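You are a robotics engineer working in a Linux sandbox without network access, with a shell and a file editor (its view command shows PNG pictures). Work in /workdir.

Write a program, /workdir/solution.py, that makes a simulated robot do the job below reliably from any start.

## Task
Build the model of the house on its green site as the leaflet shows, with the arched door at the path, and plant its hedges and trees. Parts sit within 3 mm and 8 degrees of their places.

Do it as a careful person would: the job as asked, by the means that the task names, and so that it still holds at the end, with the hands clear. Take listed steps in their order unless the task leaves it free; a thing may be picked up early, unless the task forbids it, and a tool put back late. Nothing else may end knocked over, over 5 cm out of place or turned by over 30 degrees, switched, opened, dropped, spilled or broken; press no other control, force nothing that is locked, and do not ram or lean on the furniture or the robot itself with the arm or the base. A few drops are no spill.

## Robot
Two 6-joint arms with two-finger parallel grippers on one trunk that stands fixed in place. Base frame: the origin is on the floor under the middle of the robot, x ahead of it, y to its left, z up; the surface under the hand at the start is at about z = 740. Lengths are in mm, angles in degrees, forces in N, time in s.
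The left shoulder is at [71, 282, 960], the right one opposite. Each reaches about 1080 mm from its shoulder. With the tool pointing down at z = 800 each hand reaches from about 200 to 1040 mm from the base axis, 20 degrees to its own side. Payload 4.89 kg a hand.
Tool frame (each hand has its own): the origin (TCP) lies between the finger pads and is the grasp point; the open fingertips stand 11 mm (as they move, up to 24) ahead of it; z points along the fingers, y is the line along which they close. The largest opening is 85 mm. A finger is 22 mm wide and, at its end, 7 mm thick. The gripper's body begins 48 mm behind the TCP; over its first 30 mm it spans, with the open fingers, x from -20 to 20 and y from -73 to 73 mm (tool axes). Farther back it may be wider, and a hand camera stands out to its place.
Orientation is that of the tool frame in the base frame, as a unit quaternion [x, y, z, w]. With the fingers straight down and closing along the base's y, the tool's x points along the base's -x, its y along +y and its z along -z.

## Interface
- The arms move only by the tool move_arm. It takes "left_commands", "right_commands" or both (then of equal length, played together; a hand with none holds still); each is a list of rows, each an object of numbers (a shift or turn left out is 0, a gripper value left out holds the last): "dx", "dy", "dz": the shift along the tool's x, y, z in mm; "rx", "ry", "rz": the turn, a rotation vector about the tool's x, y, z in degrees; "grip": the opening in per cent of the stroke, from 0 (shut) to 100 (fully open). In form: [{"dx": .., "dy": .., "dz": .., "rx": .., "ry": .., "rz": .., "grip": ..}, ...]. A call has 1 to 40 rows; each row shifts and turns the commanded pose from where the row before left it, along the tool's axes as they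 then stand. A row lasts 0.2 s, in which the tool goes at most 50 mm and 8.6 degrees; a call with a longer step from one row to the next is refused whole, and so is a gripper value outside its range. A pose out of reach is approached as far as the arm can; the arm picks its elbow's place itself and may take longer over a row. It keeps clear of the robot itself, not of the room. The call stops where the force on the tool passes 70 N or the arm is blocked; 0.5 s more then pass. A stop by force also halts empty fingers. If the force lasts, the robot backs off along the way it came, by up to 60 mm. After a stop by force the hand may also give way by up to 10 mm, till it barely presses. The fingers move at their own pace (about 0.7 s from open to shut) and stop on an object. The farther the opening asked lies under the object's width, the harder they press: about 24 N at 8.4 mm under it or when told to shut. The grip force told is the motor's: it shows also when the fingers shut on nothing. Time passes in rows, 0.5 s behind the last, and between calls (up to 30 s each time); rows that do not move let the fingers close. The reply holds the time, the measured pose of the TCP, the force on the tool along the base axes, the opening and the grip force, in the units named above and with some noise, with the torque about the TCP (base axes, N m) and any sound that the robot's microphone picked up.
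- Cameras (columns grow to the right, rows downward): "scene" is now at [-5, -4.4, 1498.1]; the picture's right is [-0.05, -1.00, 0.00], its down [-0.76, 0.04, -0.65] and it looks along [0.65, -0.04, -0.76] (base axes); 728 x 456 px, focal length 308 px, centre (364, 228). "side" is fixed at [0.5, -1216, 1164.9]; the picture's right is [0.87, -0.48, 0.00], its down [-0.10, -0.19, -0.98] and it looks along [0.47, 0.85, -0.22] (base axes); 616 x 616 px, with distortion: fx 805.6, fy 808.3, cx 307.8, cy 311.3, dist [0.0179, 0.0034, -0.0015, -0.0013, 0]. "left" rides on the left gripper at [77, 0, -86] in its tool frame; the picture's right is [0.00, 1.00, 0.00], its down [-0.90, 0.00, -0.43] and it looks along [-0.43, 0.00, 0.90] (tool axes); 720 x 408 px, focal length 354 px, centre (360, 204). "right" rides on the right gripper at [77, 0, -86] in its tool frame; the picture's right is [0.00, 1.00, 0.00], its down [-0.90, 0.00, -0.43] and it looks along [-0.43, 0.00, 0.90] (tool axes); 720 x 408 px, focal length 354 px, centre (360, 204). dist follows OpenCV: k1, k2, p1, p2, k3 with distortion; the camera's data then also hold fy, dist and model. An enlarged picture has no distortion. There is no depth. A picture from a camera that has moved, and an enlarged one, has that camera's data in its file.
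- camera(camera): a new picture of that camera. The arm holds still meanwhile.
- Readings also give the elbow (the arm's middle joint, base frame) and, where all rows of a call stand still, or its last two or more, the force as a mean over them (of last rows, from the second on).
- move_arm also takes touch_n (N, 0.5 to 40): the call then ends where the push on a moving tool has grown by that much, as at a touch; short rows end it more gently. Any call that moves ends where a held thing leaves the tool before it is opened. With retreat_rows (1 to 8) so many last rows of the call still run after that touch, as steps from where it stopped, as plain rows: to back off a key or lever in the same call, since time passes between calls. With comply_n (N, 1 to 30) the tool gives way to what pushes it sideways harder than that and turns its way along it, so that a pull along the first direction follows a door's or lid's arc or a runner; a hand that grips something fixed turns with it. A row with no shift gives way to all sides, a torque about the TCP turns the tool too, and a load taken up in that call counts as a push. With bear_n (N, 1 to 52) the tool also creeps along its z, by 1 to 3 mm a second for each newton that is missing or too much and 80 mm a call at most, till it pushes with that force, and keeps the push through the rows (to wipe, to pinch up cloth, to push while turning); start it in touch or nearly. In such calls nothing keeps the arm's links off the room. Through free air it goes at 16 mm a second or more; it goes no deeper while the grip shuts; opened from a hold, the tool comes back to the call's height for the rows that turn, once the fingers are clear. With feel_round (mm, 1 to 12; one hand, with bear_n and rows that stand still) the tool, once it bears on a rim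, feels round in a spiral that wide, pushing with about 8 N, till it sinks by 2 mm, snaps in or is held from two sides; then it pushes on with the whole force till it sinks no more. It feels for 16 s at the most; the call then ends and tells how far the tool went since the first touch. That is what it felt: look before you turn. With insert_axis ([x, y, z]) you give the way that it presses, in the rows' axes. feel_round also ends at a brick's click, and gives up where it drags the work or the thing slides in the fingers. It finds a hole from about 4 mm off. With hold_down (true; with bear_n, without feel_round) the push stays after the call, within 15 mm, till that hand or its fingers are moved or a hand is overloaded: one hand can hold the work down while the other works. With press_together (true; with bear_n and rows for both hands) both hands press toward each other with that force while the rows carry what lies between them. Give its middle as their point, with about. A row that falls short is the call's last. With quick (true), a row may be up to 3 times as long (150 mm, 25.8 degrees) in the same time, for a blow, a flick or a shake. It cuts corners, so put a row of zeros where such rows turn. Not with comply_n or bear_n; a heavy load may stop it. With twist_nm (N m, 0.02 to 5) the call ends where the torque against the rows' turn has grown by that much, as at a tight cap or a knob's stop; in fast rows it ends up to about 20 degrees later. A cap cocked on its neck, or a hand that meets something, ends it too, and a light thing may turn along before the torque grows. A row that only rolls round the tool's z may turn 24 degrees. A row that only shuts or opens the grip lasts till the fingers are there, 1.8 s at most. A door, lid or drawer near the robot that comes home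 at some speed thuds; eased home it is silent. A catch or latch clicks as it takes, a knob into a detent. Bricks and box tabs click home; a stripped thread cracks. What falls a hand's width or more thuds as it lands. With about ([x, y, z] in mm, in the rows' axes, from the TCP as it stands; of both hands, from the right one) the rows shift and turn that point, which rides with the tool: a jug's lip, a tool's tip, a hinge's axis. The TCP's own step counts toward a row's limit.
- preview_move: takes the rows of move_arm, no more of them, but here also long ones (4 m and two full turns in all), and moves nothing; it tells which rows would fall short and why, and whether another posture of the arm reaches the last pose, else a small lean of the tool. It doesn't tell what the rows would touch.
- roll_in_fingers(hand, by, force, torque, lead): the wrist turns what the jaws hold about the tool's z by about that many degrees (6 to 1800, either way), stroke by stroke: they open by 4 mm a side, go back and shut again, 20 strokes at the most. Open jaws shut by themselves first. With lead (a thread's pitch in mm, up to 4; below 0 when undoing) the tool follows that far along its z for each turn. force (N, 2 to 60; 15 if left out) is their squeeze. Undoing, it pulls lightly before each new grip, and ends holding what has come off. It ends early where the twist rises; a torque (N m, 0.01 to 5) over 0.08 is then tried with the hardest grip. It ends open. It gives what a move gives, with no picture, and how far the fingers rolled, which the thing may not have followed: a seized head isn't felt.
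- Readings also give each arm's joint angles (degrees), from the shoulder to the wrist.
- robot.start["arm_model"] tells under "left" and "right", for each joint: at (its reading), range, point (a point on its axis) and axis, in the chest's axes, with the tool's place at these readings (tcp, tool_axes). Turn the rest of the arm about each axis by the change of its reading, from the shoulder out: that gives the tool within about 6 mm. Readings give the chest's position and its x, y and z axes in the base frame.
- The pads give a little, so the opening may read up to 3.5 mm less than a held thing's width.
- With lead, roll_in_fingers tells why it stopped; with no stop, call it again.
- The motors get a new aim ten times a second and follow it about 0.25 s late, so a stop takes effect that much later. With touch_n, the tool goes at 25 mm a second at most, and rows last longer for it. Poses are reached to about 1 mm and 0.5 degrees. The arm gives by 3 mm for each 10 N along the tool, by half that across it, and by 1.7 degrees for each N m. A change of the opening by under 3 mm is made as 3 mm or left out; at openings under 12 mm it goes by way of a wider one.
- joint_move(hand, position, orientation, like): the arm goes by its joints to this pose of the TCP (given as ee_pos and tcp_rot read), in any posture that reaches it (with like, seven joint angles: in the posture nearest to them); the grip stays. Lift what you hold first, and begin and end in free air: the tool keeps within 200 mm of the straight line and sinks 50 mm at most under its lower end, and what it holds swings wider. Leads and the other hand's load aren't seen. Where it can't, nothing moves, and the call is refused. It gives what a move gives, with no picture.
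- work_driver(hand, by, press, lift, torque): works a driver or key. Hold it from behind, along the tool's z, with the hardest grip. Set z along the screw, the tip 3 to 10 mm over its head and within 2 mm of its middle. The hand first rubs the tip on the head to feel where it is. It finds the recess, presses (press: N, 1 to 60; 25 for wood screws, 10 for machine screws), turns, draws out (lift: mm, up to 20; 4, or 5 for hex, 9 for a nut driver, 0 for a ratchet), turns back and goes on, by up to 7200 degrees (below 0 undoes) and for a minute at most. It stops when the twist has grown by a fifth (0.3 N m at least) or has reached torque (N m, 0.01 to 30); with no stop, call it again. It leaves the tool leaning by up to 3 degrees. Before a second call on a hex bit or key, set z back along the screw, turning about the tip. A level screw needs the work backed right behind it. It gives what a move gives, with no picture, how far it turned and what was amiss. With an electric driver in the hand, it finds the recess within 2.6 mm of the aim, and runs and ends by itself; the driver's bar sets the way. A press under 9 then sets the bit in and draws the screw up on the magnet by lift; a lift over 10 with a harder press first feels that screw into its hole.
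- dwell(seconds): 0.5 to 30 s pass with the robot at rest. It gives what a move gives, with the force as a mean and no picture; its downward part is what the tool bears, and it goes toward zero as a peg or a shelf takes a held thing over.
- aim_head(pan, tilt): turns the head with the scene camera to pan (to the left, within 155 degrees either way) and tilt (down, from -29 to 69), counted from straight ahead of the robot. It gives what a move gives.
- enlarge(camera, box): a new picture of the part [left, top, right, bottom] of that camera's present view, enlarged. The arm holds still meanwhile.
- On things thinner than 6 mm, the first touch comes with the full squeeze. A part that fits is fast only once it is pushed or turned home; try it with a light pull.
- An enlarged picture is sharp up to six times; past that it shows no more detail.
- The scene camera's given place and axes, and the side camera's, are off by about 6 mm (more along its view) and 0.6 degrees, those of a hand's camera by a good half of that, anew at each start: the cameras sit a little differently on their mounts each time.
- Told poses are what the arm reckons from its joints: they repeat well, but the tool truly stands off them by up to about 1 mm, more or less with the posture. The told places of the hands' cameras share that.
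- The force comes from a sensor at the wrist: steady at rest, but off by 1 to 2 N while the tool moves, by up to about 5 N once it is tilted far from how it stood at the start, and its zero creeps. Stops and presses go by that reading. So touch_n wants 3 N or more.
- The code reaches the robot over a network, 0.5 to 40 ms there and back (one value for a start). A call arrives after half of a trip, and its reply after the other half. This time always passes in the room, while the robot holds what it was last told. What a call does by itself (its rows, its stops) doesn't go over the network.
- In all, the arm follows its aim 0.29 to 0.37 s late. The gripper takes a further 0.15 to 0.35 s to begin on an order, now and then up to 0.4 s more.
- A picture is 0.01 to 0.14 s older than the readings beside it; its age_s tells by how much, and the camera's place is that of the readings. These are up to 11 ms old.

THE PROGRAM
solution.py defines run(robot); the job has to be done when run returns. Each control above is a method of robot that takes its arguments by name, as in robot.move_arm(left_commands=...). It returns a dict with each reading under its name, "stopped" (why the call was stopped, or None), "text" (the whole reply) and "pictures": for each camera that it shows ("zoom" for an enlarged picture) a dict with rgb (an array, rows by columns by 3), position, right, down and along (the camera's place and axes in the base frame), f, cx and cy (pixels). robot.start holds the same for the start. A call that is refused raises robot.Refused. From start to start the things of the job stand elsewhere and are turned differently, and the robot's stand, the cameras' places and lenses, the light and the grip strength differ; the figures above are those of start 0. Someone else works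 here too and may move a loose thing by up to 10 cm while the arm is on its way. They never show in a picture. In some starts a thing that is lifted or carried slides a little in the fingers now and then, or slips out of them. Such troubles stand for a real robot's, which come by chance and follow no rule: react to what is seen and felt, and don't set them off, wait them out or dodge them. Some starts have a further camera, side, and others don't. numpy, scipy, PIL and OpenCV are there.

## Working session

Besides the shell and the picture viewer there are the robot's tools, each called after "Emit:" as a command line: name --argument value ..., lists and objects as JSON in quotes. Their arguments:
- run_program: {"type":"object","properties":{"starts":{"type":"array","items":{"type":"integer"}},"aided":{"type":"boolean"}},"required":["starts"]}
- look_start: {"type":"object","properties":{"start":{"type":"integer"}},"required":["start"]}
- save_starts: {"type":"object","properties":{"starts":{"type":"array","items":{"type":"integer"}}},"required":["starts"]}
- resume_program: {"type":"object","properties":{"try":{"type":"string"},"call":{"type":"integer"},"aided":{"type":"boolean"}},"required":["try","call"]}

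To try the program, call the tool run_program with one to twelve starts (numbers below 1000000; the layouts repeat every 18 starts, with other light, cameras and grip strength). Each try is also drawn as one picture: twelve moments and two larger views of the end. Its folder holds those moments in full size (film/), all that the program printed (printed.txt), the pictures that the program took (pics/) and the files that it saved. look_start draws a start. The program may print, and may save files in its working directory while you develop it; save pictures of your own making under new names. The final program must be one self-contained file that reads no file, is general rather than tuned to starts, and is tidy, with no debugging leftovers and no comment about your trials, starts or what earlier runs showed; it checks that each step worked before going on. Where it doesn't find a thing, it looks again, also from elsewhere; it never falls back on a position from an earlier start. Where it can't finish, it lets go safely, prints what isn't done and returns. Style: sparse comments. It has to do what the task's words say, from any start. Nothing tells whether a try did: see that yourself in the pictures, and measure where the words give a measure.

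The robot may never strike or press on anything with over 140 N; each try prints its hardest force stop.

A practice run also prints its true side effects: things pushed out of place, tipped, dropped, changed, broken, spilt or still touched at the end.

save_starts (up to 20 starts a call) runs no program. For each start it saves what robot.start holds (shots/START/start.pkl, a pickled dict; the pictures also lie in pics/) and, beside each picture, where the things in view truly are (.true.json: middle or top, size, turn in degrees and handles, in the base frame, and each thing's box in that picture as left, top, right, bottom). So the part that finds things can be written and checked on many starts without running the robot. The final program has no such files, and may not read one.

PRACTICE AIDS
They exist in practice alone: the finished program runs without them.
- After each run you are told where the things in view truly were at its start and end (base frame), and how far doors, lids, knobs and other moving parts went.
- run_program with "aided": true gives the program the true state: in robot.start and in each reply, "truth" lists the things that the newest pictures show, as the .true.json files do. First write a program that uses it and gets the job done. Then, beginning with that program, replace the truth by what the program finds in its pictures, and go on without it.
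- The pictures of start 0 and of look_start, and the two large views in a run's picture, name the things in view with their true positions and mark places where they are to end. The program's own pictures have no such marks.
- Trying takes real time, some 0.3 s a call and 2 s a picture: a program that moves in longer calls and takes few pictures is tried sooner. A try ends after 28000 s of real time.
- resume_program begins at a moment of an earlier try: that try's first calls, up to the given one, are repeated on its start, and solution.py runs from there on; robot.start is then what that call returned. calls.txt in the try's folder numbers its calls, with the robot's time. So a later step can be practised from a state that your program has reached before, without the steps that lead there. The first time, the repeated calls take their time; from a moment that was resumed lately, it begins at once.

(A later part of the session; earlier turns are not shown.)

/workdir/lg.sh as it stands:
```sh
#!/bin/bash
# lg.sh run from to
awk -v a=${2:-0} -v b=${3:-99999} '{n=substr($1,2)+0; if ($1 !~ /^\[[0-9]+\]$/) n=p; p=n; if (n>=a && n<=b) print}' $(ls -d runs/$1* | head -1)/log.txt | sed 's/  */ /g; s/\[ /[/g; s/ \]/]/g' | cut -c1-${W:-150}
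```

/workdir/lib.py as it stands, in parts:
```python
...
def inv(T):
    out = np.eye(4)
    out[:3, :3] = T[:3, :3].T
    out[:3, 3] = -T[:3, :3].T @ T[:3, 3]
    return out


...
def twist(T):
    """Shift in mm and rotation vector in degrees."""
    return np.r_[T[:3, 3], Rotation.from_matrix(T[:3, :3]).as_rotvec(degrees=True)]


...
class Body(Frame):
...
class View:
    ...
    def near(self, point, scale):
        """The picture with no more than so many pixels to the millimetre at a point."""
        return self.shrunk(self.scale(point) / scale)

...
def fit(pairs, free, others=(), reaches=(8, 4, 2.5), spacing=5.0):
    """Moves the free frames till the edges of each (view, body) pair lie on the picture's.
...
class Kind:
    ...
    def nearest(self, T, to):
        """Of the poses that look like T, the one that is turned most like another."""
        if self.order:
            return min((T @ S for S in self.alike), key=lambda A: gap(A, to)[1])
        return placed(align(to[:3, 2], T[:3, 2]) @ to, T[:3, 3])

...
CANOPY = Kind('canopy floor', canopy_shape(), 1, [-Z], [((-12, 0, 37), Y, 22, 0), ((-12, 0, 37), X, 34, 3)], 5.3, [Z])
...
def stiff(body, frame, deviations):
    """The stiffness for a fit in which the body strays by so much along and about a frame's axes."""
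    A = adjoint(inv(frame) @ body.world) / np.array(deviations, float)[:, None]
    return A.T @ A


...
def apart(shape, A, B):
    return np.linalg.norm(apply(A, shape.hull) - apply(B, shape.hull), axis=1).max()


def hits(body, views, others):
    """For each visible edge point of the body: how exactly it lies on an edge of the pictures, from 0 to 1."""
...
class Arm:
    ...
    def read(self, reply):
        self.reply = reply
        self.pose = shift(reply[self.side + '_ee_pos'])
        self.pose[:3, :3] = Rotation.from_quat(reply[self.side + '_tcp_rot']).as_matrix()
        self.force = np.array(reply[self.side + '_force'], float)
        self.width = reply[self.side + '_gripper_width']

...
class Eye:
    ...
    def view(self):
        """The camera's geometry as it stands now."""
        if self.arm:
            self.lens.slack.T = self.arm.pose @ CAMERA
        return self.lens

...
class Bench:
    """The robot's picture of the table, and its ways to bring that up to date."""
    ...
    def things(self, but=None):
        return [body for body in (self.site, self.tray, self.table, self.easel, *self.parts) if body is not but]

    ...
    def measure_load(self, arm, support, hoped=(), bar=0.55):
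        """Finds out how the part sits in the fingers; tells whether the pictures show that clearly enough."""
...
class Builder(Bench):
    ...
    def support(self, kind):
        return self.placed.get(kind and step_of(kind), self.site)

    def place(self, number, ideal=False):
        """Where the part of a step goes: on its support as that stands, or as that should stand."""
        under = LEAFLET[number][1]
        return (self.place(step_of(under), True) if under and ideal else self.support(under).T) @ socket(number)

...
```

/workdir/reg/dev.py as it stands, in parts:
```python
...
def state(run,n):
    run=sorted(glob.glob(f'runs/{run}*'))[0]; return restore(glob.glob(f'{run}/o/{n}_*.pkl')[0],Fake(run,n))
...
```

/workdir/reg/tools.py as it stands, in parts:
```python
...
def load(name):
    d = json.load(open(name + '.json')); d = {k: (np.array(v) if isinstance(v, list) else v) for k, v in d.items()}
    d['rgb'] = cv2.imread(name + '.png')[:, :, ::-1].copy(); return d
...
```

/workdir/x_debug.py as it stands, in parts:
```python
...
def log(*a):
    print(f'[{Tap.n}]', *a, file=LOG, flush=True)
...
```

View /workdir/v/a.jpg

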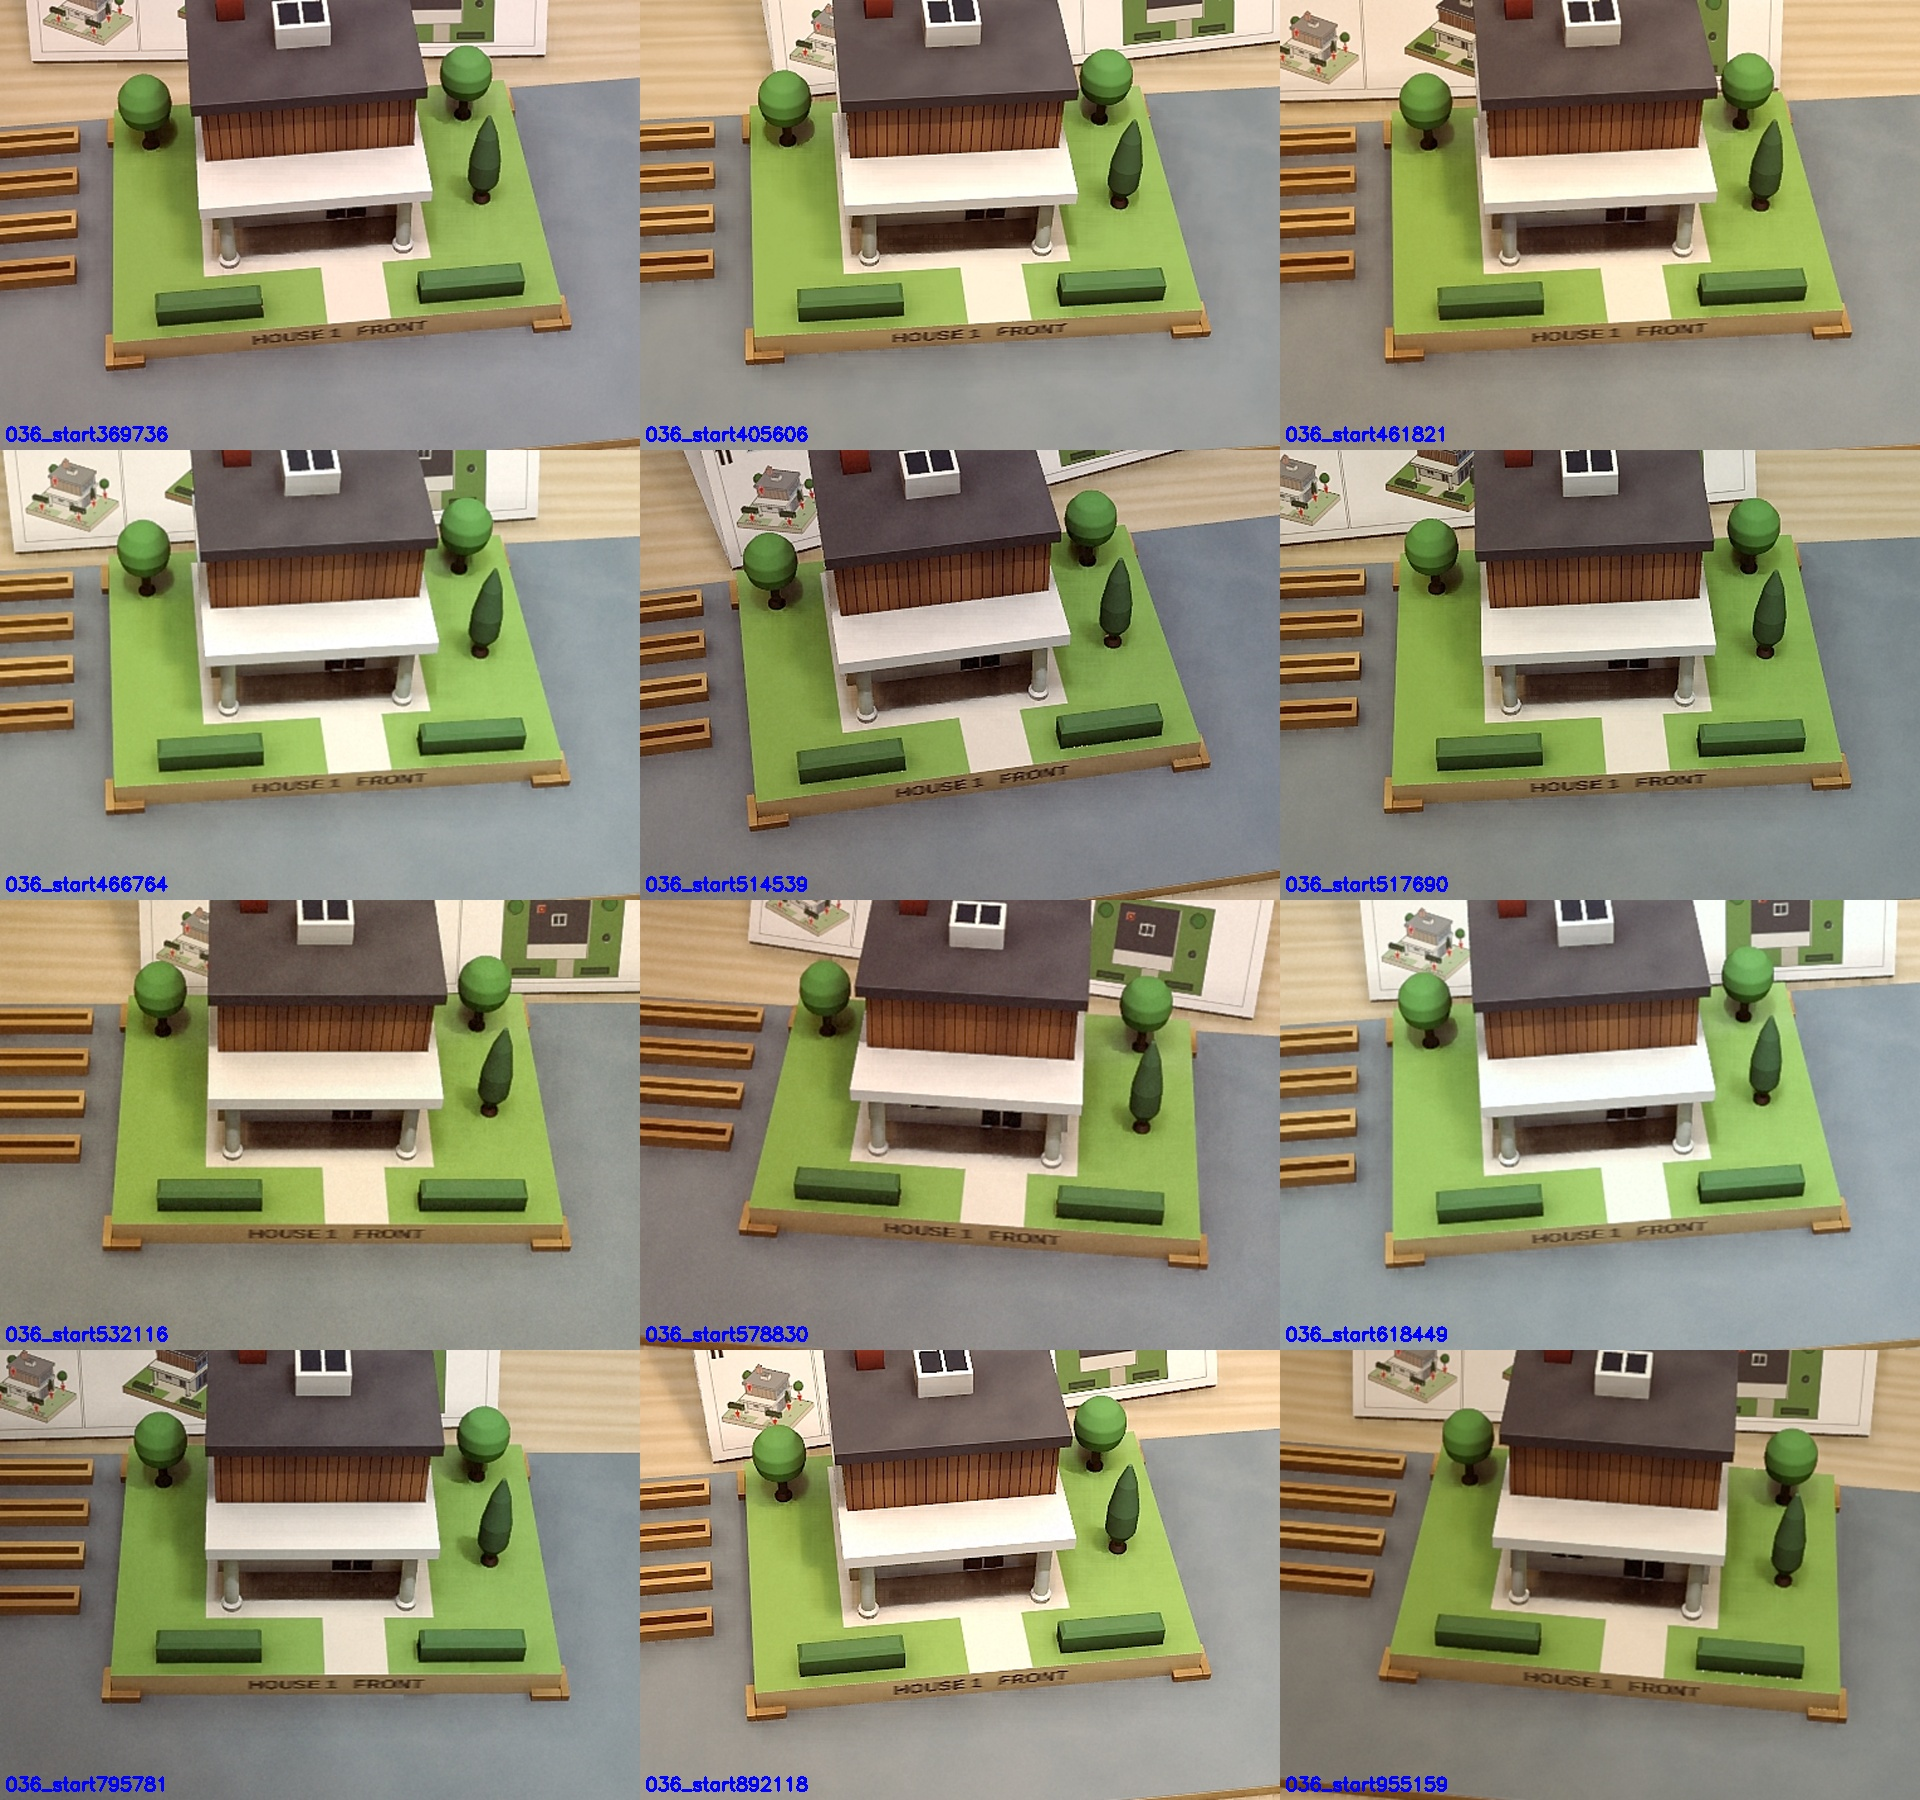

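```bash
cd /workdir; for r in runs/036_*; do echo "== $r"; grep -E "TROUBLE|HUNT|PUT DOWN|STRAIGHTEN|WAY OUT|STAND UP|UNCLEAR" $r/log.txt | cut -c1-150; done; python3 - <<'E'
import re,glob,numpy as np
from collections import defaultdict
d=defaultdict(list)
for f in glob.glob('/workdir/runs/036_*/log.txt'):
    for m in re.finditer(r'DONE (\d+) \[(.*?)\]',open(f).read()):
        d[int(m[1])].append([float(x) for x in m[2].split()])
for k in sorted(d): print(k,len(d[k]),np.max(d[k],0))
E
```

```text
== runs/036_start369736
[540]  in hand [0. 0. 0. 0. 0. 0.] UNCLEAR
[568]  in hand [0. 0. 0. 0. 0. 0.] UNCLEAR
== runs/036_start405606
[549]  in hand [0. 0. 0. 0. 0. 0.] UNCLEAR
[576]  in hand [0. 0. 0. 0. 0. 0.] UNCLEAR
[636]  in hand [0. 0. 0. 0. 0. 0.] UNCLEAR
== runs/036_start461821
[251]  in hand [0. 0. 0. 0. 0. 0.] UNCLEAR
[500] TROUBLE it does not go in
[504] PUT DOWN
[515] HUNT 14s short slatted wall missing 0 (array([-125.1,  179.4,    5. ]), 0, '')
[636]  in hand [0. 0. 0. 0. 0. 0.] UNCLEAR
[663]  in hand [0. 0. 0. 0. 0. 0.] UNCLEAR
== runs/036_start466764
[278]  in hand [0. 0. 0. 0. 0. 0.] UNCLEAR
[463] TROUBLE it slipped out of the fingers
[473] HUNT 12s roof missing 0 (array([-164.4, -293.1,   -5.4]), 0, '')
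[558]  in hand [0. 0. 0. 0. 0. 0.] UNCLEAR
[647]  in hand [0. 0. 0. 0. 0. 0.] UNCLEAR
== runs/036_start514539
[521]  in hand [0. 0. 0. 0. 0. 0.] UNCLEAR
[549]  in hand [0. 0. 0. 0. 0. 0.] UNCLEAR
== runs/036_start517690
[53] TROUBLE it slipped out of the fingers
[63] HUNT 18s partition missing 0 (array([-109.4,  383.1,    9.9]), 1, '')
[538]  in hand [0. 0. 0. 0. 0. 0.] UNCLEAR
[566]  in hand [0. 0. 0. 0. 0. 0.] UNCLEAR
[669]  in hand [0. 0. 0. 0. 0. 0.] UNCLEAR
== runs/036_start532116
[544]  in hand [0. 0. 0. 0. 0. 0.] UNCLEAR
[572]  in hand [0. 0. 0. 0. 0. 0.] UNCLEAR
== runs/036_start578830
[250]  in hand [0. 0. 0. 0. 0. 0.] UNCLEAR
[390] TROUBLE it slipped out of the fingers
[400] HUNT 19s low glazed wall missing 0 (array([-42.4, 192.7,  -3.5]), 82, '')
[573]  in hand [0. 0. 0. 0. 0. 0.] UNCLEAR
[622] TROUBLE it slipped out of the fingers
[632] HUNT 21s round tree missing 0 (array([  42.6, -433.8,   -7. ]), 77, '')
== runs/036_start618449
[530]  in hand [0. 0. 0. 0. 0. 0.] UNCLEAR
== runs/036_start795781
[499] TROUBLE it slipped out of the fingers
[509] HUNT 7s chimney missing 0 (array([-118.1,  198.3,  -12.9]), 89, '')
[563]  in hand [0. 0. 0. 0. 0. 0.] UNCLEAR
[580] TROUBLE it slipped out of the fingers
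[590] HUNT 21s round tree missing 0 (array([ 131.7, -311.6,  -19.4]), 76, '')
[613]  in hand [0. 0. 0. 0. 0. 0.] UNCLEAR
[640]  in hand [0. 0. 0. 0. 0. 0.] UNCLEAR
[671]  in hand [0. 0. 0. 0. 0. 0.] UNCLEAR
== runs/036_start892118
[465] STRAIGHTEN 9
[518]  in hand [0. 0. 0. 0. 0. 0.] UNCLEAR
[546]  in hand [0. 0. 0. 0. 0. 0.] UNCLEAR
== runs/036_start955159
[428] TROUBLE it slipped out of the fingers
[438] HUNT 16s short slatted wall missing 0 (array([ 14.9, 288.8,  -8.3]), 90, '')
[581]  in hand [0. 0. 0. 0. 0. 0.] UNCLEAR
[705] TROUBLE it slipped out of the fingers
[716] HUNT 22s hedge missing 0 (array([-192.8,  -64.7,   -9.7]), 0, '')
0 12 [0.5 0.6]
1 12 [0.4 0.8]
2 12 [0.5 0.5]
3 12 [0.5 0.3]
4 12 [1.4 2. ]
5 12 [1.2 1.3]
6 12 [0.5 0.2]
7 12 [0.5 0.3]
8 12 [1.2 0.3]
9 12 [1.  0.5]
10 12 [1.4 0.5]
11 12 [1.6 1.2]
12 12 [1.7 1.7]
13 12 [0.9 0.3]
14 12 [1.4 2.3]
15 12 [0.5 0.4]
16 12 [1.3 0.7]
17 12 [1.5 0.8]
18 12 [0.5 0.9]
19 12 [0.4 1. ]
```

```bash
cd /workdir; W=170 ./lg.sh 036_start461821 408 560 | head -150
```

```text
[408] send l 1 miss [0.7 0.3 1.1] [-0.1 0. 0.] F [-1.4 0.1 3.9] T [0 -19 -4] w 5.9 
[409] grip 14 13.9 [-1.6 0.4 0.3] 
[410] send l 8 miss [0.1 0.3 0.] [-0.1 0. 0.] F [-1. 0.9 0.3] T [-11 -13 -12] w 13.9 
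[413] measure 0.93/0.63 3 [-0.2 -67.2 61. -0.1 0.6 0.2] [-0.4 0.2 52.5 0.1 -0. 0.2] 
[413] DONE 11 [0.1 0.6]
[413] STEP 12 short slatted wall
[413] plan 0s left 7.9 [0. 0. 27.] w6 stance 0.6 t0 o16
[414] grip 85 85.2 [-1.3 0.9 0.1] 
[415] send l 15 miss [-1.6 -0.3 -0.1] [-0.1 -0.1 0.1] F [-1.3 0.1 0.] T [0 -20 -2] w 85.2 
[418] inspect 1s [-22.8 383.9 -19.2 0.1 -0.4 -90.2] 
[418] plan 0s left 7.0 [0. 0. 27.] w6 stance -0.3 t0 o16
[419] grip 16 16.1 [-0.9 -0.3 -0.2] 
[420] send l 3 miss [-0.5 0.3 0.1] [-0.2 -0.3 -0.1] F [-1. 0.4 0.] T [-7 -15 -1] w 16.1 
[421] send l 16 6 miss [-0.6 0.5 -0.9] [-0.2 0.4 0.4] F [0.3 -0.1 -0.3] T [1 4 -1] w 16.1 
[422] send l 1 miss [-0.6 0.4 -0.8] [0.4 0.3 0.4] F [0.1 -0.6 0.] T [7 2 -1] w 16.1 
[423] grip 0 5.9 [0. -0.3 -0.1] 
[424] send l 8 miss [-0.5 0.6 -0.4] [0.4 0.3 0.4] F [-0.7 0.1 -0.9] T [-2 -10 -5] w 5.9 
[425] send l 20 miss [2.1 -0.2 -1.4] [0.1 0.3 0.2] F [-0.7 -0.2 -0.4] T [3 -10 -2] w 5.9 
[428] measure 0.97/0.79 3 [2.9 66.3 142.1 0.4 0.3 0.5] [-0.3 0.3 52.7 0.1 0.1 0.2] 
[428] in hand [-1.8 -0.7 -1.6 -0.1 -0. -0.1] 
[429] send l 6 14 miss [0.2 0.1 -0.1] [0.1 -0.1 0.2] F [-0.3 0.8 -0.1] T [-11 -3 -2] w 5.9 
[430] send l 3 14 miss [0.6 -0.2 -0.2] [0.1 0. 0.3] F [-0.5 0. -0.1] T [-1 -6 -2] w 5.9 
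[431] send l 2 14 miss [0.3 -0. -0.5] [0.1 -0.1 0.3] F [-0.2 0.3 0.3] T [-4 -4 -4] w 5.9 
[432] send l 4 14 miss [0.9 -0.3 -1.] [-0. 0.2 0.3] F [-0.3 0.1 0.4] T [-3 -6 -1] w 5.9 
[433] send l 3 14 miss [0.5 -0.5 -0.3] [-0. 0.2 0.3] F [-0.1 -0.6 -0.1] T [8 -3 -3] w 5.9 
[434] send l 10 14 miss [1. -0. -0.7] [0.1 -0.2 0.2] F [-0.2 1.5 -1.] T [-24 -3 -3] w 5.9 
[435] send l 3 14 miss [0.6 0.1 0.6] [0.1 0. 0.] F [-1.1 0.9 2.5] T [-9 0 -4] w 5.9 
[436] send l 2 14 miss [0.5 -0.2 -1.] [0.1 -0.1 0.2] F [-0.8 0.3 0.] T [-11 -14 0] w 5.9 
[437] send l 10 14 miss [0.9 0. -0.9] [0.1 -0.1 -0.] F [-0.6 1. 0.2] T [-14 -9 -5] w 5.9 
[438] send l 3 14 miss [0.6 0.4 -0.6] [0.2 0.2 -0.1] F [0. 0.4 0.1] T [-6 0 -1] w 5.9 
[439] send l 3 8 miss [1.3 -0. 2.] [0.4 0. 0.1] F [-0.7 0.9 4.3] T [11 -10 -3] w 5.9 
[442] measure 0.89/0.76 3 [1.1 66.9 61.9 0.2 -2. 0.3] [-0.2 0. 52.6 0. 0. -0.] 
[442] in hand [1.9 -0.2 -0.4 0.2 -2. -0.2] 
[443] send l 17 miss [0.7 0.5 -0.1] [0.2 0.3 0.1] F [-0.8 0.2 -0.9] T [-4 -14 -3] w 5.9 
[444] send l 3 miss [0.3 0.1 0.4] [0.1 -0.1 -0.1] F [-0.7 0.4 -1.2] T [-5 -10 -4] w 5.9 
[447] measure 0.97/0.81 3 [0.3 67.6 141.6 0.3 2.1 -0.3] [0. -0.1 52.7 0. 0.1 -0.1] 
[447] in hand [-2. 0.3 0.7 -0.2 2.2 0.1] 
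[448] send l 6 14 miss [0.8 0. 0.] [-0.1 -0.2 0.1] F [-0.3 0.1 -0.6] T [-1 -6 -5] w 5.9 
[449] send l 3 14 miss [0.9 0.1 -0.2] [-0.1 -0.2 0.1] F [-0.9 -0.1 -0.6] T [-1 -14 -3] w 5.9 
[450] send l 2 14 miss [1.2 0.2 -0.3] [-0.1 -0.2 0.1] F [-0.3 0.8 0.] T [-12 -3 -7] w 5.9 
[451] send l 4 14 miss [0.2 -0.2 -0.6] [-0.2 0.2 0.1] F [0.4 -0.2 -0.1] T [4 5 -2] w 5.9 
[452] send l 3 14 miss [1.1 -0.1 -0.7] [-0.2 0.2 0.1] F [0. -0.4 -0.2] T [5 -2 -3] w 5.9 
[453] send l 10 14 miss [1. -0.2 0.5] [-0.1 0.1 0.3] F [-1.2 -0.1 -0.5] T [-1 -20 -1] w 5.9 
[454] send l 3 14 miss [0.7 0. 0.5] [-0.1 0.4 0.3] F [-0.7 0.5 1.8] T [-10 -4 -2] w 5.9 
[455] send l 2 14 miss [0.6 -0. -0.1] [-0.1 0.1 0.3] F [-0.5 -0.1 0.] T [-4 -6 -3] w 5.9 
[456] send l 10 14 miss [1.2 -0.4 -0.3] [0.2 -0. 0.1] F [-0.5 0.3 -0.6] T [-2 -7 -5] w 5.9 
[457] send l 3 14 miss [1.1 -0.2 -0.2] [0.1 0.2 0.1] F [-1.2 0.2 -0.9] T [1 -18 -1] w 5.9 
[458] send l 3 8 miss [1.4 0. 1.8] [0.1 -0.2 0.1] F [-0.7 1.3 2.6] T [-10 -7 -1] w 5.9 
[461] measure 0.89/0.74 3 [3.6 66.8 62.1 0.2 -2.1 0.] [-0.1 -0.2 52.7 0. 0. -0.1] 
[461] in hand [-0.4 -0.4 -0.8 -0.1 -2. 0.] 
[462] send l 17 miss [0.6 -0.2 0.5] [0.1 -0. 0.1] F [-0.4 0.9 -1.] T [-14 -6 -4] w 5.9 
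[463] send l 3 miss [0.3 0.4 0.4] [-0.1 0. 0.2] F [-0.5 0.3 -0.8] T [-6 -6 -2] w 5.9 
[466] measure 0.97/0.78 3 [-2. 67.4 141.5 -0.1 2.1 0.1] [0.2 -0.2 52.6 0. 0.1 -0.2] 
[466] in hand [0.4 0.3 0.7 0.1 2.1 -0.1] 
[467] send l 6 14 miss [0.2 0.4 0.3] [-0.2 -0.3 0.3] F [-1.5 0.2 -0.5] T [-3 -23 -4] w 5.9 
[468] send l 4 14 miss [0.7 0.2 0.3] [-0.2 -0.3 0.3] F [-0.8 0.3 -0.2] T [-5 -10 -2] w 5.9 
[469] send l 2 14 miss [0.5 0.4 0.2] [-0.2 -0.3 0.3] F [0.1 0.6 -1.3] T [-9 -3 -5] w 5.9 
[470] send l 4 14 miss [1. -0. 0.1] [0.2 0.2 0.3] F [-0.7 0.3 -0.7] T [-6 -12 -2] w 5.9 
[471] send l 3 14 miss [0.5 -0.2 -0.2] [0.2 0.1 0.3] F [-0.9 0.2 -0.1] T [-1 -13 -1] w 5.9 
[472] send l 10 14 miss [0.6 0.2 0.2] [0.2 -0.2 0.2] F [-1.5 0.2 -0.8] T [-6 -22 -1] w 5.9 
[473] send l 3 14 miss [0.2 0.2 0.9] [0.2 -0.1 0.2] F [-1.1 1.1 0.8] T [-14 -12 -4] w 5.9 
[474] send l 2 14 miss [0.2 -0.3 0.4] [0.2 -0.2 0.2] F [-0.6 -0.1 -0.5] T [0 -10 -3] w 5.9 
[475] send l 10 14 miss [0.7 -0.1 -0.1] [-0.1 -0.4 0.3] F [-1.4 0.9 -0.4] T [-11 -19 -6] w 5.9 
[476] send l 3 14 miss [0.8 0.2 0.2] [-0. -0.3 0.3] F [-0.2 1. -0.7] T [-9 -5 -1] w 5.9 
[477] send l 3 8 miss [1.6 0.2 1.7] [-0. -0. 0.1] F [0.1 0.7 3.5] T [-5 10 -4] w 5.9 
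[480] measure 0.91/0.75 3 [3.3 67. 62.2 0.2 -2.1 -0.1] [-0.1 -0.1 52.7 0. -0. -0.2] 
[480] in hand [0.2 -0.4 -1. -0.3 -2. 0.2] 
[481] send l 17 miss [0.5 0. 0.7] [-0. -0.3 0.1] F [-0.1 1.1 -0.5] T [-17 -1 -4] w 5.9 
[482] send l 3 miss [0.5 0. 0.7] [-0. 0. 0.2] F [0.2 0.1 -0.8] T [-3 4 -1] w 5.9 
[485] measure 0.98/0.79 3 [-1.2 67.1 141.5 -0.3 2.1 0.] [0.2 0. 52.6 0. 0.1 -0.2] 
[485] in hand [0.1 0.5 1.1 0.3 2.1 -0.1] 
[486] send l 6 14 miss [0.2 -0.7 0.4] [0.2 -0. -0.2] F [-0.4 0.3 0.6] T [-5 -8 -3] w 5.9 
[487] send l 3 14 miss [0. -0.7 -0.2] [0.2 -0. -0.2] F [-1. -1.1 0.1] T [18 -15 -1] w 5.9 
[488] send l 3 14 miss [0.7 -0.3 -0.2] [0.2 -0. -0.2] F [-0.2 -0.4 -0.1] T [4 -5 -3] w 5.9 
[489] send l 4 14 miss [-0.2 -0.3 0.2] [-0. -0.4 -0.2] F [-0.3 -0.2 -0.2] T [1 -2 -3] w 5.9 
[490] send l 3 14 miss [-0. -0.3 0.1] [0.1 -0.4 -0.2] F [-0.6 0.3 -0.2] T [-4 -8 -2] w 5.9 
[491] send l 10 14 miss [0.4 0. 0.2] [0.3 -0.1 -0.] F [-0.4 0. -0.3] T [-1 -7 -3] w 5.9 
[492] send l 3 14 miss [0.2 0.3 0.9] [0.2 -0. -0.] F [0.1 0.6 1.8] T [-10 10 -8] w 5.9 
[493] send l 2 14 miss [0.3 -0.1 0.1] [0.3 -0.1 -0.] F [-0.5 0.2 -0.8] T [-4 -8 -5] w 5.9 
[494] send l 10 14 miss [0.3 0. -0.4] [-0.1 -0.2 -0.3] F [-0.9 0.6 -0.4] T [-8 -15 -3] w 5.9 
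[495] send l 3 14 miss [1. 0.3 -0.] [-0. -0.1 -0.3] F [-0.8 0.5 -0.6] T [-10 -12 -1] w 5.9 
[496] send l 3 8 miss [1.1 0. 1.8] [0.1 -0. -0.1] F [-0.4 1.4 3.1] T [-6 0 -6] w 5.9 
[499] measure 0.92/0.79 3 [-2.5 66.7 62. 0.2 -2.2 -0.1] [-0.4 -0.3 52.6 0. -0. -0.3] 
[499] in hand [5.5 -0.5 -0.8 -0.1 -2.1 0.] 
[500] send l 17 miss [0.5 0. 0.4] [0. -0.1 0.] F [-0.2 -0.1 -0.9] T [1 -2 -5] w 5.9 
[500] TROUBLE it does not go in
[501] send l 16 miss [0.2 -0.1 0.9] [-0.1 -0.1 0.] F [-0.4 1. -0.7] T [-13 -8 -1] w 5.9 
[502] send l 32 4 miss [1.1 -0.3 63.5] [-0. -0.1 0.] F [-0.7 0.4 0.8] T [-9 -15 -2] w 5.9 STOP the force on the tool changed by as much as was asked; the 
[503] grip 22 22.0 [-0.7 0.6 0.4] 
[504] send l 8 miss [-0.7 -0.1 0.2] [0. 0. 0.] F [-0.5 0.1 -1.3] T [-4 -6 -4] w 22.0 
[504] PUT DOWN
[505] send l 10 20 miss [-0.2 0.1 -0.3] [0. 0. 0.] F [0.2 0.6 -1.2] T [-9 5 -4] w 22.0 
[506] send l 13 miss [0.7 -0.7 0.7] [0.1 -0. -0.2] F [-1.7 0.2 -0.2] T [-6 -20 -1] w 22.0 
[507] grip 85 85.2 [-2. 0.4 -0.5] 
[511] send l 14 miss [0.6 -0.1 -0.4] [0. -0.3 0.] F [0.7 0. -0.9] T [-2 12 0] w 85.2 
[513] send l 15 miss [-0. -0.5 0.2] [0.1 0.2 -0.] F [-0.3 0.3 -0.9] T [-7 -5 -3] w 85.2 
[515] send l 6 miss [0.1 0.2 0.8] [0.2 0.2 -0.1] F [-0.9 0.5 -1.5] T [-19 -15 -6] w 85.2 
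[515] HUNT 14s short slatted wall missing 0 (array([-125.1, 179.4, 5.]), 0, '')
[518] SURVEY 1s missing []
[518] STEP 12 short slatted wall
[521] measure 0.95/0.91 3 [-0.2 -0.4 52.5 0. -0. -0.3] 
[521] plan 0s right 8.4 [0. 0. 27.] w6 stance 0.5 t0 o16
[522] send r 17 miss [-1.6 -0.3 -0.8] [0.1 0.2 0.3] F [-0.9 0. -1.1] T [0 -13 -1] w 85.2 
[525] inspect 1s [-125.2 179.4 -21.9 -0.3 0. -0.3] 
[525] plan 0s right 7.7 [0. 0. 27.] w6 stance -0.3 t0 o16
[526] grip 16 16.1 [-1.1 -0.1 -0.9] 
[527] send r 3 miss [1. -0.9 -0.3] [-0. 0. -0.1] F [-1. 0. -1.] T [-1 -14 -2] w 16.1 
[528] send r 15 6 miss [-0.3 -0.4 0.2] [-0. 0. -0.1] F [-0.9 0.1 -0.4] T [-1 -12 -2] w 16.1 
[529] send r 1 miss [-0.3 -0.4 -0.] [-0. 0. -0.1] F [-1.1 0.3 -0.4] T [-4 -15 -1] w 16.1 
[530] grip 0 5.9 [-1.3 0. -0.5] 
[531] send r 7 miss [-0.6 -0.4 0.2] [-0. 0. -0.1] F [-0.6 -0.1 -1.6] T [1 -9 -3] w 5.9 
[532] send r 16 miss [-0.2 -0.4 0.2] [-0.3 -0.2 -0.1] F [-1. 0. -1.1] T [-1 -13 -2] w 5.9 
[535] measure 0.96/0.74 3 [0.9 65.1 142.6 -0.3 -0.2 -0.7] [-0.2 -0.3 52.6 -0.1 0.1 -0.3] 
[535] in hand [-0.8 -0.8 -0.6 -0. 0. 0.2] 
[536] send r 6 14 miss [-0.7 0.7 -0.2] [0. 0.1 0.1] F [-0.7 0. -1.3] T [-1 -10 -3] w 5.9 
[537] send r 3 14 miss [-0.1 0.7 0.1] [0. -0. 0.1] F [-1. 0.3 -1.1] T [-6 -14 -3] w 5.9 
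[538] send r 3 14 miss [-0.3 -0.2 -0.1] [0. 0.1 0.1] F [-0.8 0.1 -0.8] T [-2 -11 -3] w 5.9 
[539] send r 4 14 miss [-0.3 0.2 -0.2] [0.3 0. 0.1] F [-0.8 0.4 -1.4] T [-6 -10 -2] w 5.9 
[540] send r 3 14 miss [-0.6 -0.1 0.4] [0.3 0. 0.1] F [-0.7 0. -0.8] T [0 -9 -2] w 5.9 
[541] send r 10 14 miss [-0.3 0.2 -0.1] [0.2 0.2 0.3] F [-1. -0.5 -1.] T [5 -14 0] w 5.9 
[542] send r 3 14 miss [-0.8 0.5 1.1] [0.2 0.5 0.2] F [-1.2 0.9 2.1] T [-1 -3 -3] w 5.9 
[543] send r 2 14 miss [-0.4 -0.2 0.7] [-0. 0.4 0.3] F [-1.1 -1.2 2.5] T [-6 -2 3] w 5.9 
[544] send r 10 14 miss [-0.5 0.8 0.3] [-0.1 -0.1 -0.] F [-0.8 0.2 -0.8] T [-6 -11 -4] w 5.9 
[545] send r 3 14 miss [0.3 0.4 -0.1] [0.1 0.2 0.] F [-1. 0.1 -1.] T [-3 -14 -2] w 5.9 
[546] send r 3 8 miss [-0.1 0.5 2.6] [0.1 0.1 0.1] F [-0.1 0.1 2.7] T [-4 -12 -6] w 5.9 
[549] measure 0.96/0.80 3 [-0.5 67.7 60.8 0.1 -0.5 0.1] [-0.5 0.5 52.6 -0.1 0. -0.2] 
[549] in hand [0.8 0.2 1. -0. -0.7 0.1] 
[550] send r 1 miss [-0. 0.6 1.1] [0.1 0.1 0.1] F [-0.6 0.1 1.7] T [-6 -8 -2] w 5.9 
[551] grip 14 13.9 [-0.8 0.1 -1.1] 
[552] send r 8 miss [-0.4 0.7 0.3] [0.1 0.1 0.1] F [-0.5 -0.1 -1.1] T [0 -6 -4] w 13.9 
[555] measure 0.94/0.85 3 [-0.4 67.6 60.9 0. -0.2 0.2] [-0.4 0.5 52.6 -0.1 0. -0.1] 
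[555] DONE 12 [0.8 0.3]
[555] STEP 13 roof
[556] send r 14 miss [1.2 -0.6 -1.1] [0.2 0.2 -0.1] F [-0.3 1. -1.3] T [-11 -4 -3] w 13.9 
[557] grip 85 85.2 [-0.5 1.1 -1.5] 
[560] measure 0.98/0.76 3 [50.4 0.6 60.9 0.1 0.2 89.8] [-0.4 0.5 52.6 0. 0. -0.1] 
[560] askew 9 0.2
[560] measure 0.97/0.46 3 [-51.2 1.1 60.9 -0.2 -0.3 90.] [-0.4 0.5 52.6 0. -0. -0.1] 
[560] askew 10 0.3
[560] measure 0.94/0.86 3 [-0.3 -66.5 61.6 0.1 0. -0.1] [-0.4 0.5 52.6 0. 0. -0.1] 
[560] askew 11 0.1
[560] measure 0.96/0.80 3 [0.3 67.7 60.9 0.2 -0.1 0.3] [-0.4 0.5 52.6 0. -0. -0.1] 
[560] askew 12 0.2
[560] plan 0s right 10.7 [0. 0. 17.] w28 stance 0.1 t0 o38
```

```bash
cd /workdir; python3 - <<'E'
import cv2,numpy as np
ims=[cv2.imread(f'runs/036_start461821/o/{n}.jpg') for n in (442,461,499)]
cv2.imwrite('v/a.jpg',np.vstack(ims))
E
```

```text
(no output)
```

View /workdir/v/a.jpg

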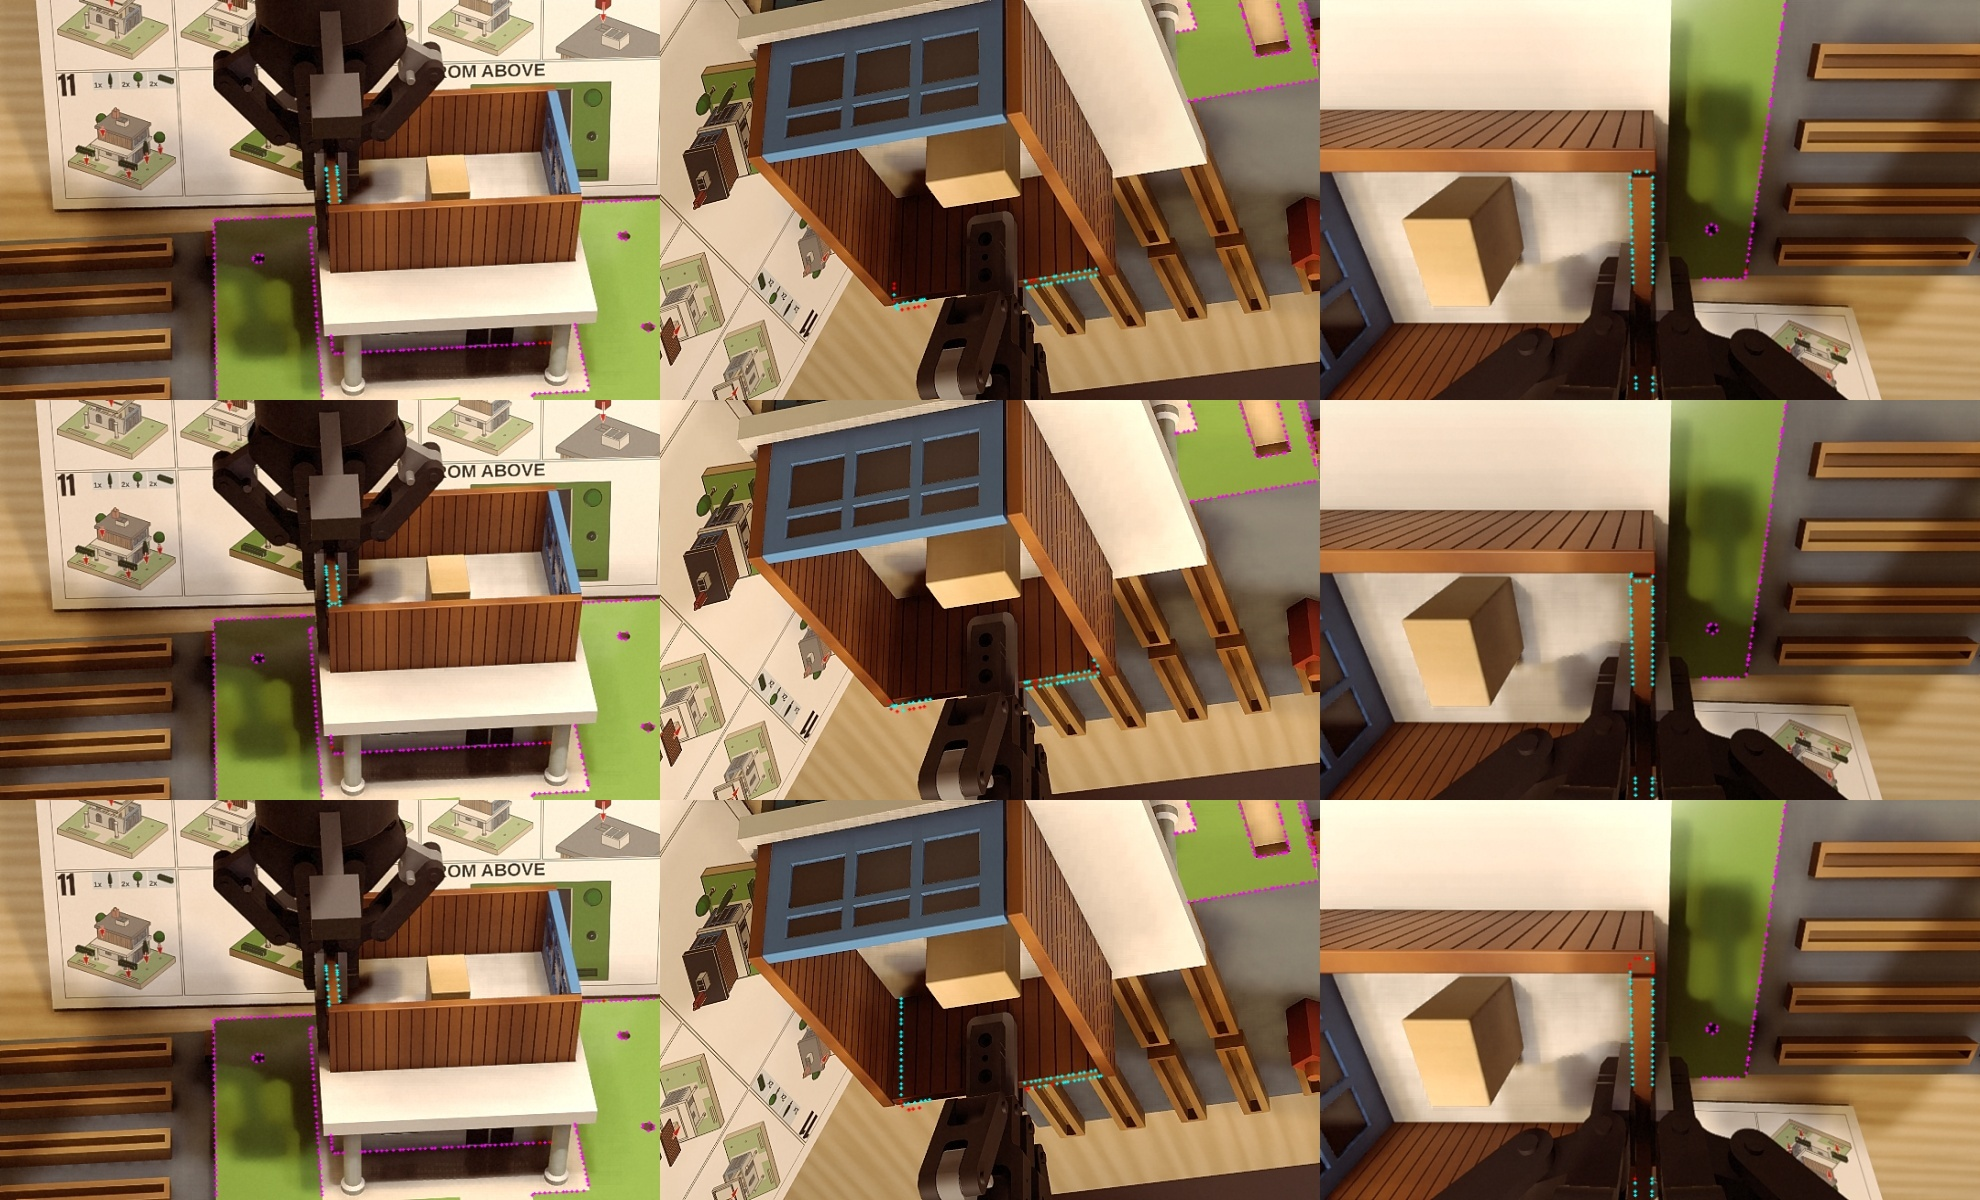

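```bash
cd /workdir; cat > t29.py <<'E'
from dev import *
import lib
def measure(self, part, poses, frame, deviations, support, views):
    others, tried = self.things(part), []
    for T in poses:
        body = Body(part.shape, T)
        h0=hits(body, views, others) - 0.45
        for scale, reaches in ((1.0, (3,)), (2.6, (4, 2.5))):
            fit([(view.near(body.middle, scale), body) for view in views], {body: stiff(body, frame, deviations)}, others, reaches)
        h=hits(body, views, others) - 0.45
        print(twist(inv(self.site.T)@T),f'{h0.sum():.1f}/{len(h0)}','->',twist(inv(self.site.T)@body.T),f'{h.sum():.1f}/{len(h)}',round(apart(part.shape,body.T,poses[0]),1))
    return M(self, part, poses, frame, deviations, support, views)
M=Bench.measure; Bench.measure=measure
for n in (439,458,496):
    b=state('036_start461821',n); arm=b.arms[0]; goal=arm.load.kind.nearest(b.place(12),arm.load.T)
    print(n); b.measure_load(arm,b.support(CANOPY),[goal],0.8)
E
python3 t29.py
```

```text
439
[ 1.25 67.28 61.46  0.36  0.05  0.11] 69.3/279 -> [-0.92 67.37 63.22  0.61  0.16  0.11] 56.5/295 2.9
[-0.49 67.28 61.    0.05  0.1   0.16] 58.6/313 -> [ 0.78 66.87 61.71  0.17 -1.93  0.27] 82.9/241 3.0
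[ 1.27 67.28 61.46  0.36  0.05  0.11] 68.9/279 -> [-0.91 67.35 63.21  0.59  0.15  0.11] 55.9/295 2.8
[-2.82 67.28 61.43  0.36  3.05  0.11] 62.2/312 -> [-0.91 67.45 63.22  0.7   0.15  0.1 ] 57.7/299 2.9
[ 3.35 67.29 59.61  0.36 -2.95  0.11] 59.8/259 -> [ 0.9  67.11 61.64  0.43 -2.    0.28] 81.6/236 3.0
[-7.11 67.23 70.86  0.37 18.05  0.13] 36.1/413 -> [-2.19 66.96 69.94  0.48 15.49  0.21] 36.3/379 23.0
[-13.1   67.23  71.48   0.37  21.05   0.14] 13.5/470 -> [-14.76  67.46  72.06   0.35  21.55   0.16] 22.9/509 30.7
458
[ 1.55 67.09 61.17  0.1  -0.16  0.07] 76.4/274 -> [ 0.36 66.85 62.63  0.24 -0.77 -0.03] 62.3/239 2.7
[ 0.13 66.86 60.9   0.01  0.12 -0.06] 88.6/267 -> [-0.71 66.61 63.23  0.07 -0.07 -0.29] 55.9/277 3.1
[ 1.51 67.09 61.17  0.1  -0.16  0.07] 77.7/275 -> [-0.79 66.71 63.26  0.18 -0.05 -0.31] 61.3/291 3.2
[-2.59 67.1  61.11  0.11  2.84  0.06] 53.0/309 -> [-0.94 66.91 63.21  0.25  0.06 -0.13] 56.6/295 3.3
[ 5.6  67.08 61.34  0.09 -3.16  0.07] 55.8/268 -> [ 3.73 66.78 61.78  0.15 -2.    0.14] 83.2/238 3.0
[ 3.42 67.09 59.14  0.11  2.84  0.06] 58.5/293 -> [ 3.05 66.8  59.01  0.23  2.39  0.06] 78.5/261 5.8
[-10.99  67.1   70.51   0.13  17.84   0.06] 24.4/461 -> [-11.84  67.01  71.03  -0.12  16.93  -0.03] 33.9/499 26.4
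496
[ 1.13 67.12 61.08  0.12 -0.   -0.1 ] 75.9/278 -> [ 2.26 66.77 61.88  0.32 -2.04 -0.15] 90.1/231 2.8
[ 0.55 67.   60.82  0.01  0.14 -0.24] 86.7/292 -> [ 2.24 66.61 61.88  0.18 -2.03 -0.19] 88.3/229 2.8
[ 1.09 67.12 61.08  0.12 -0.   -0.1 ] 75.6/277 -> [ 2.22 66.71 61.85  0.22 -2.   -0.07] 90.4/231 2.7
[-3.   67.14 61.04  0.12  3.   -0.09] 56.3/335 -> [-3.24 67.07 61.99  0.47  2.21 -0.2 ] 90.7/324 5.1
[ 5.19 67.11 59.23  0.11 -3.   -0.1 ] 45.0/264 -> [ 2.69 66.72 61.62  0.24 -2.29 -0.07] 86.2/229 2.9
[-0.81 67.13 59.21  0.11 -3.   -0.1 ] 58.3/305 -> [-2.34 66.69 61.62  0.22 -2.21 -0.12] 103.9/263 6.1
[-9.39 67.13 70.53  0.16 18.   -0.07] 29.6/450 -> [-8.78 67.   71.63 -0.14 17.49  0.09] 40.7/434 26.0
```

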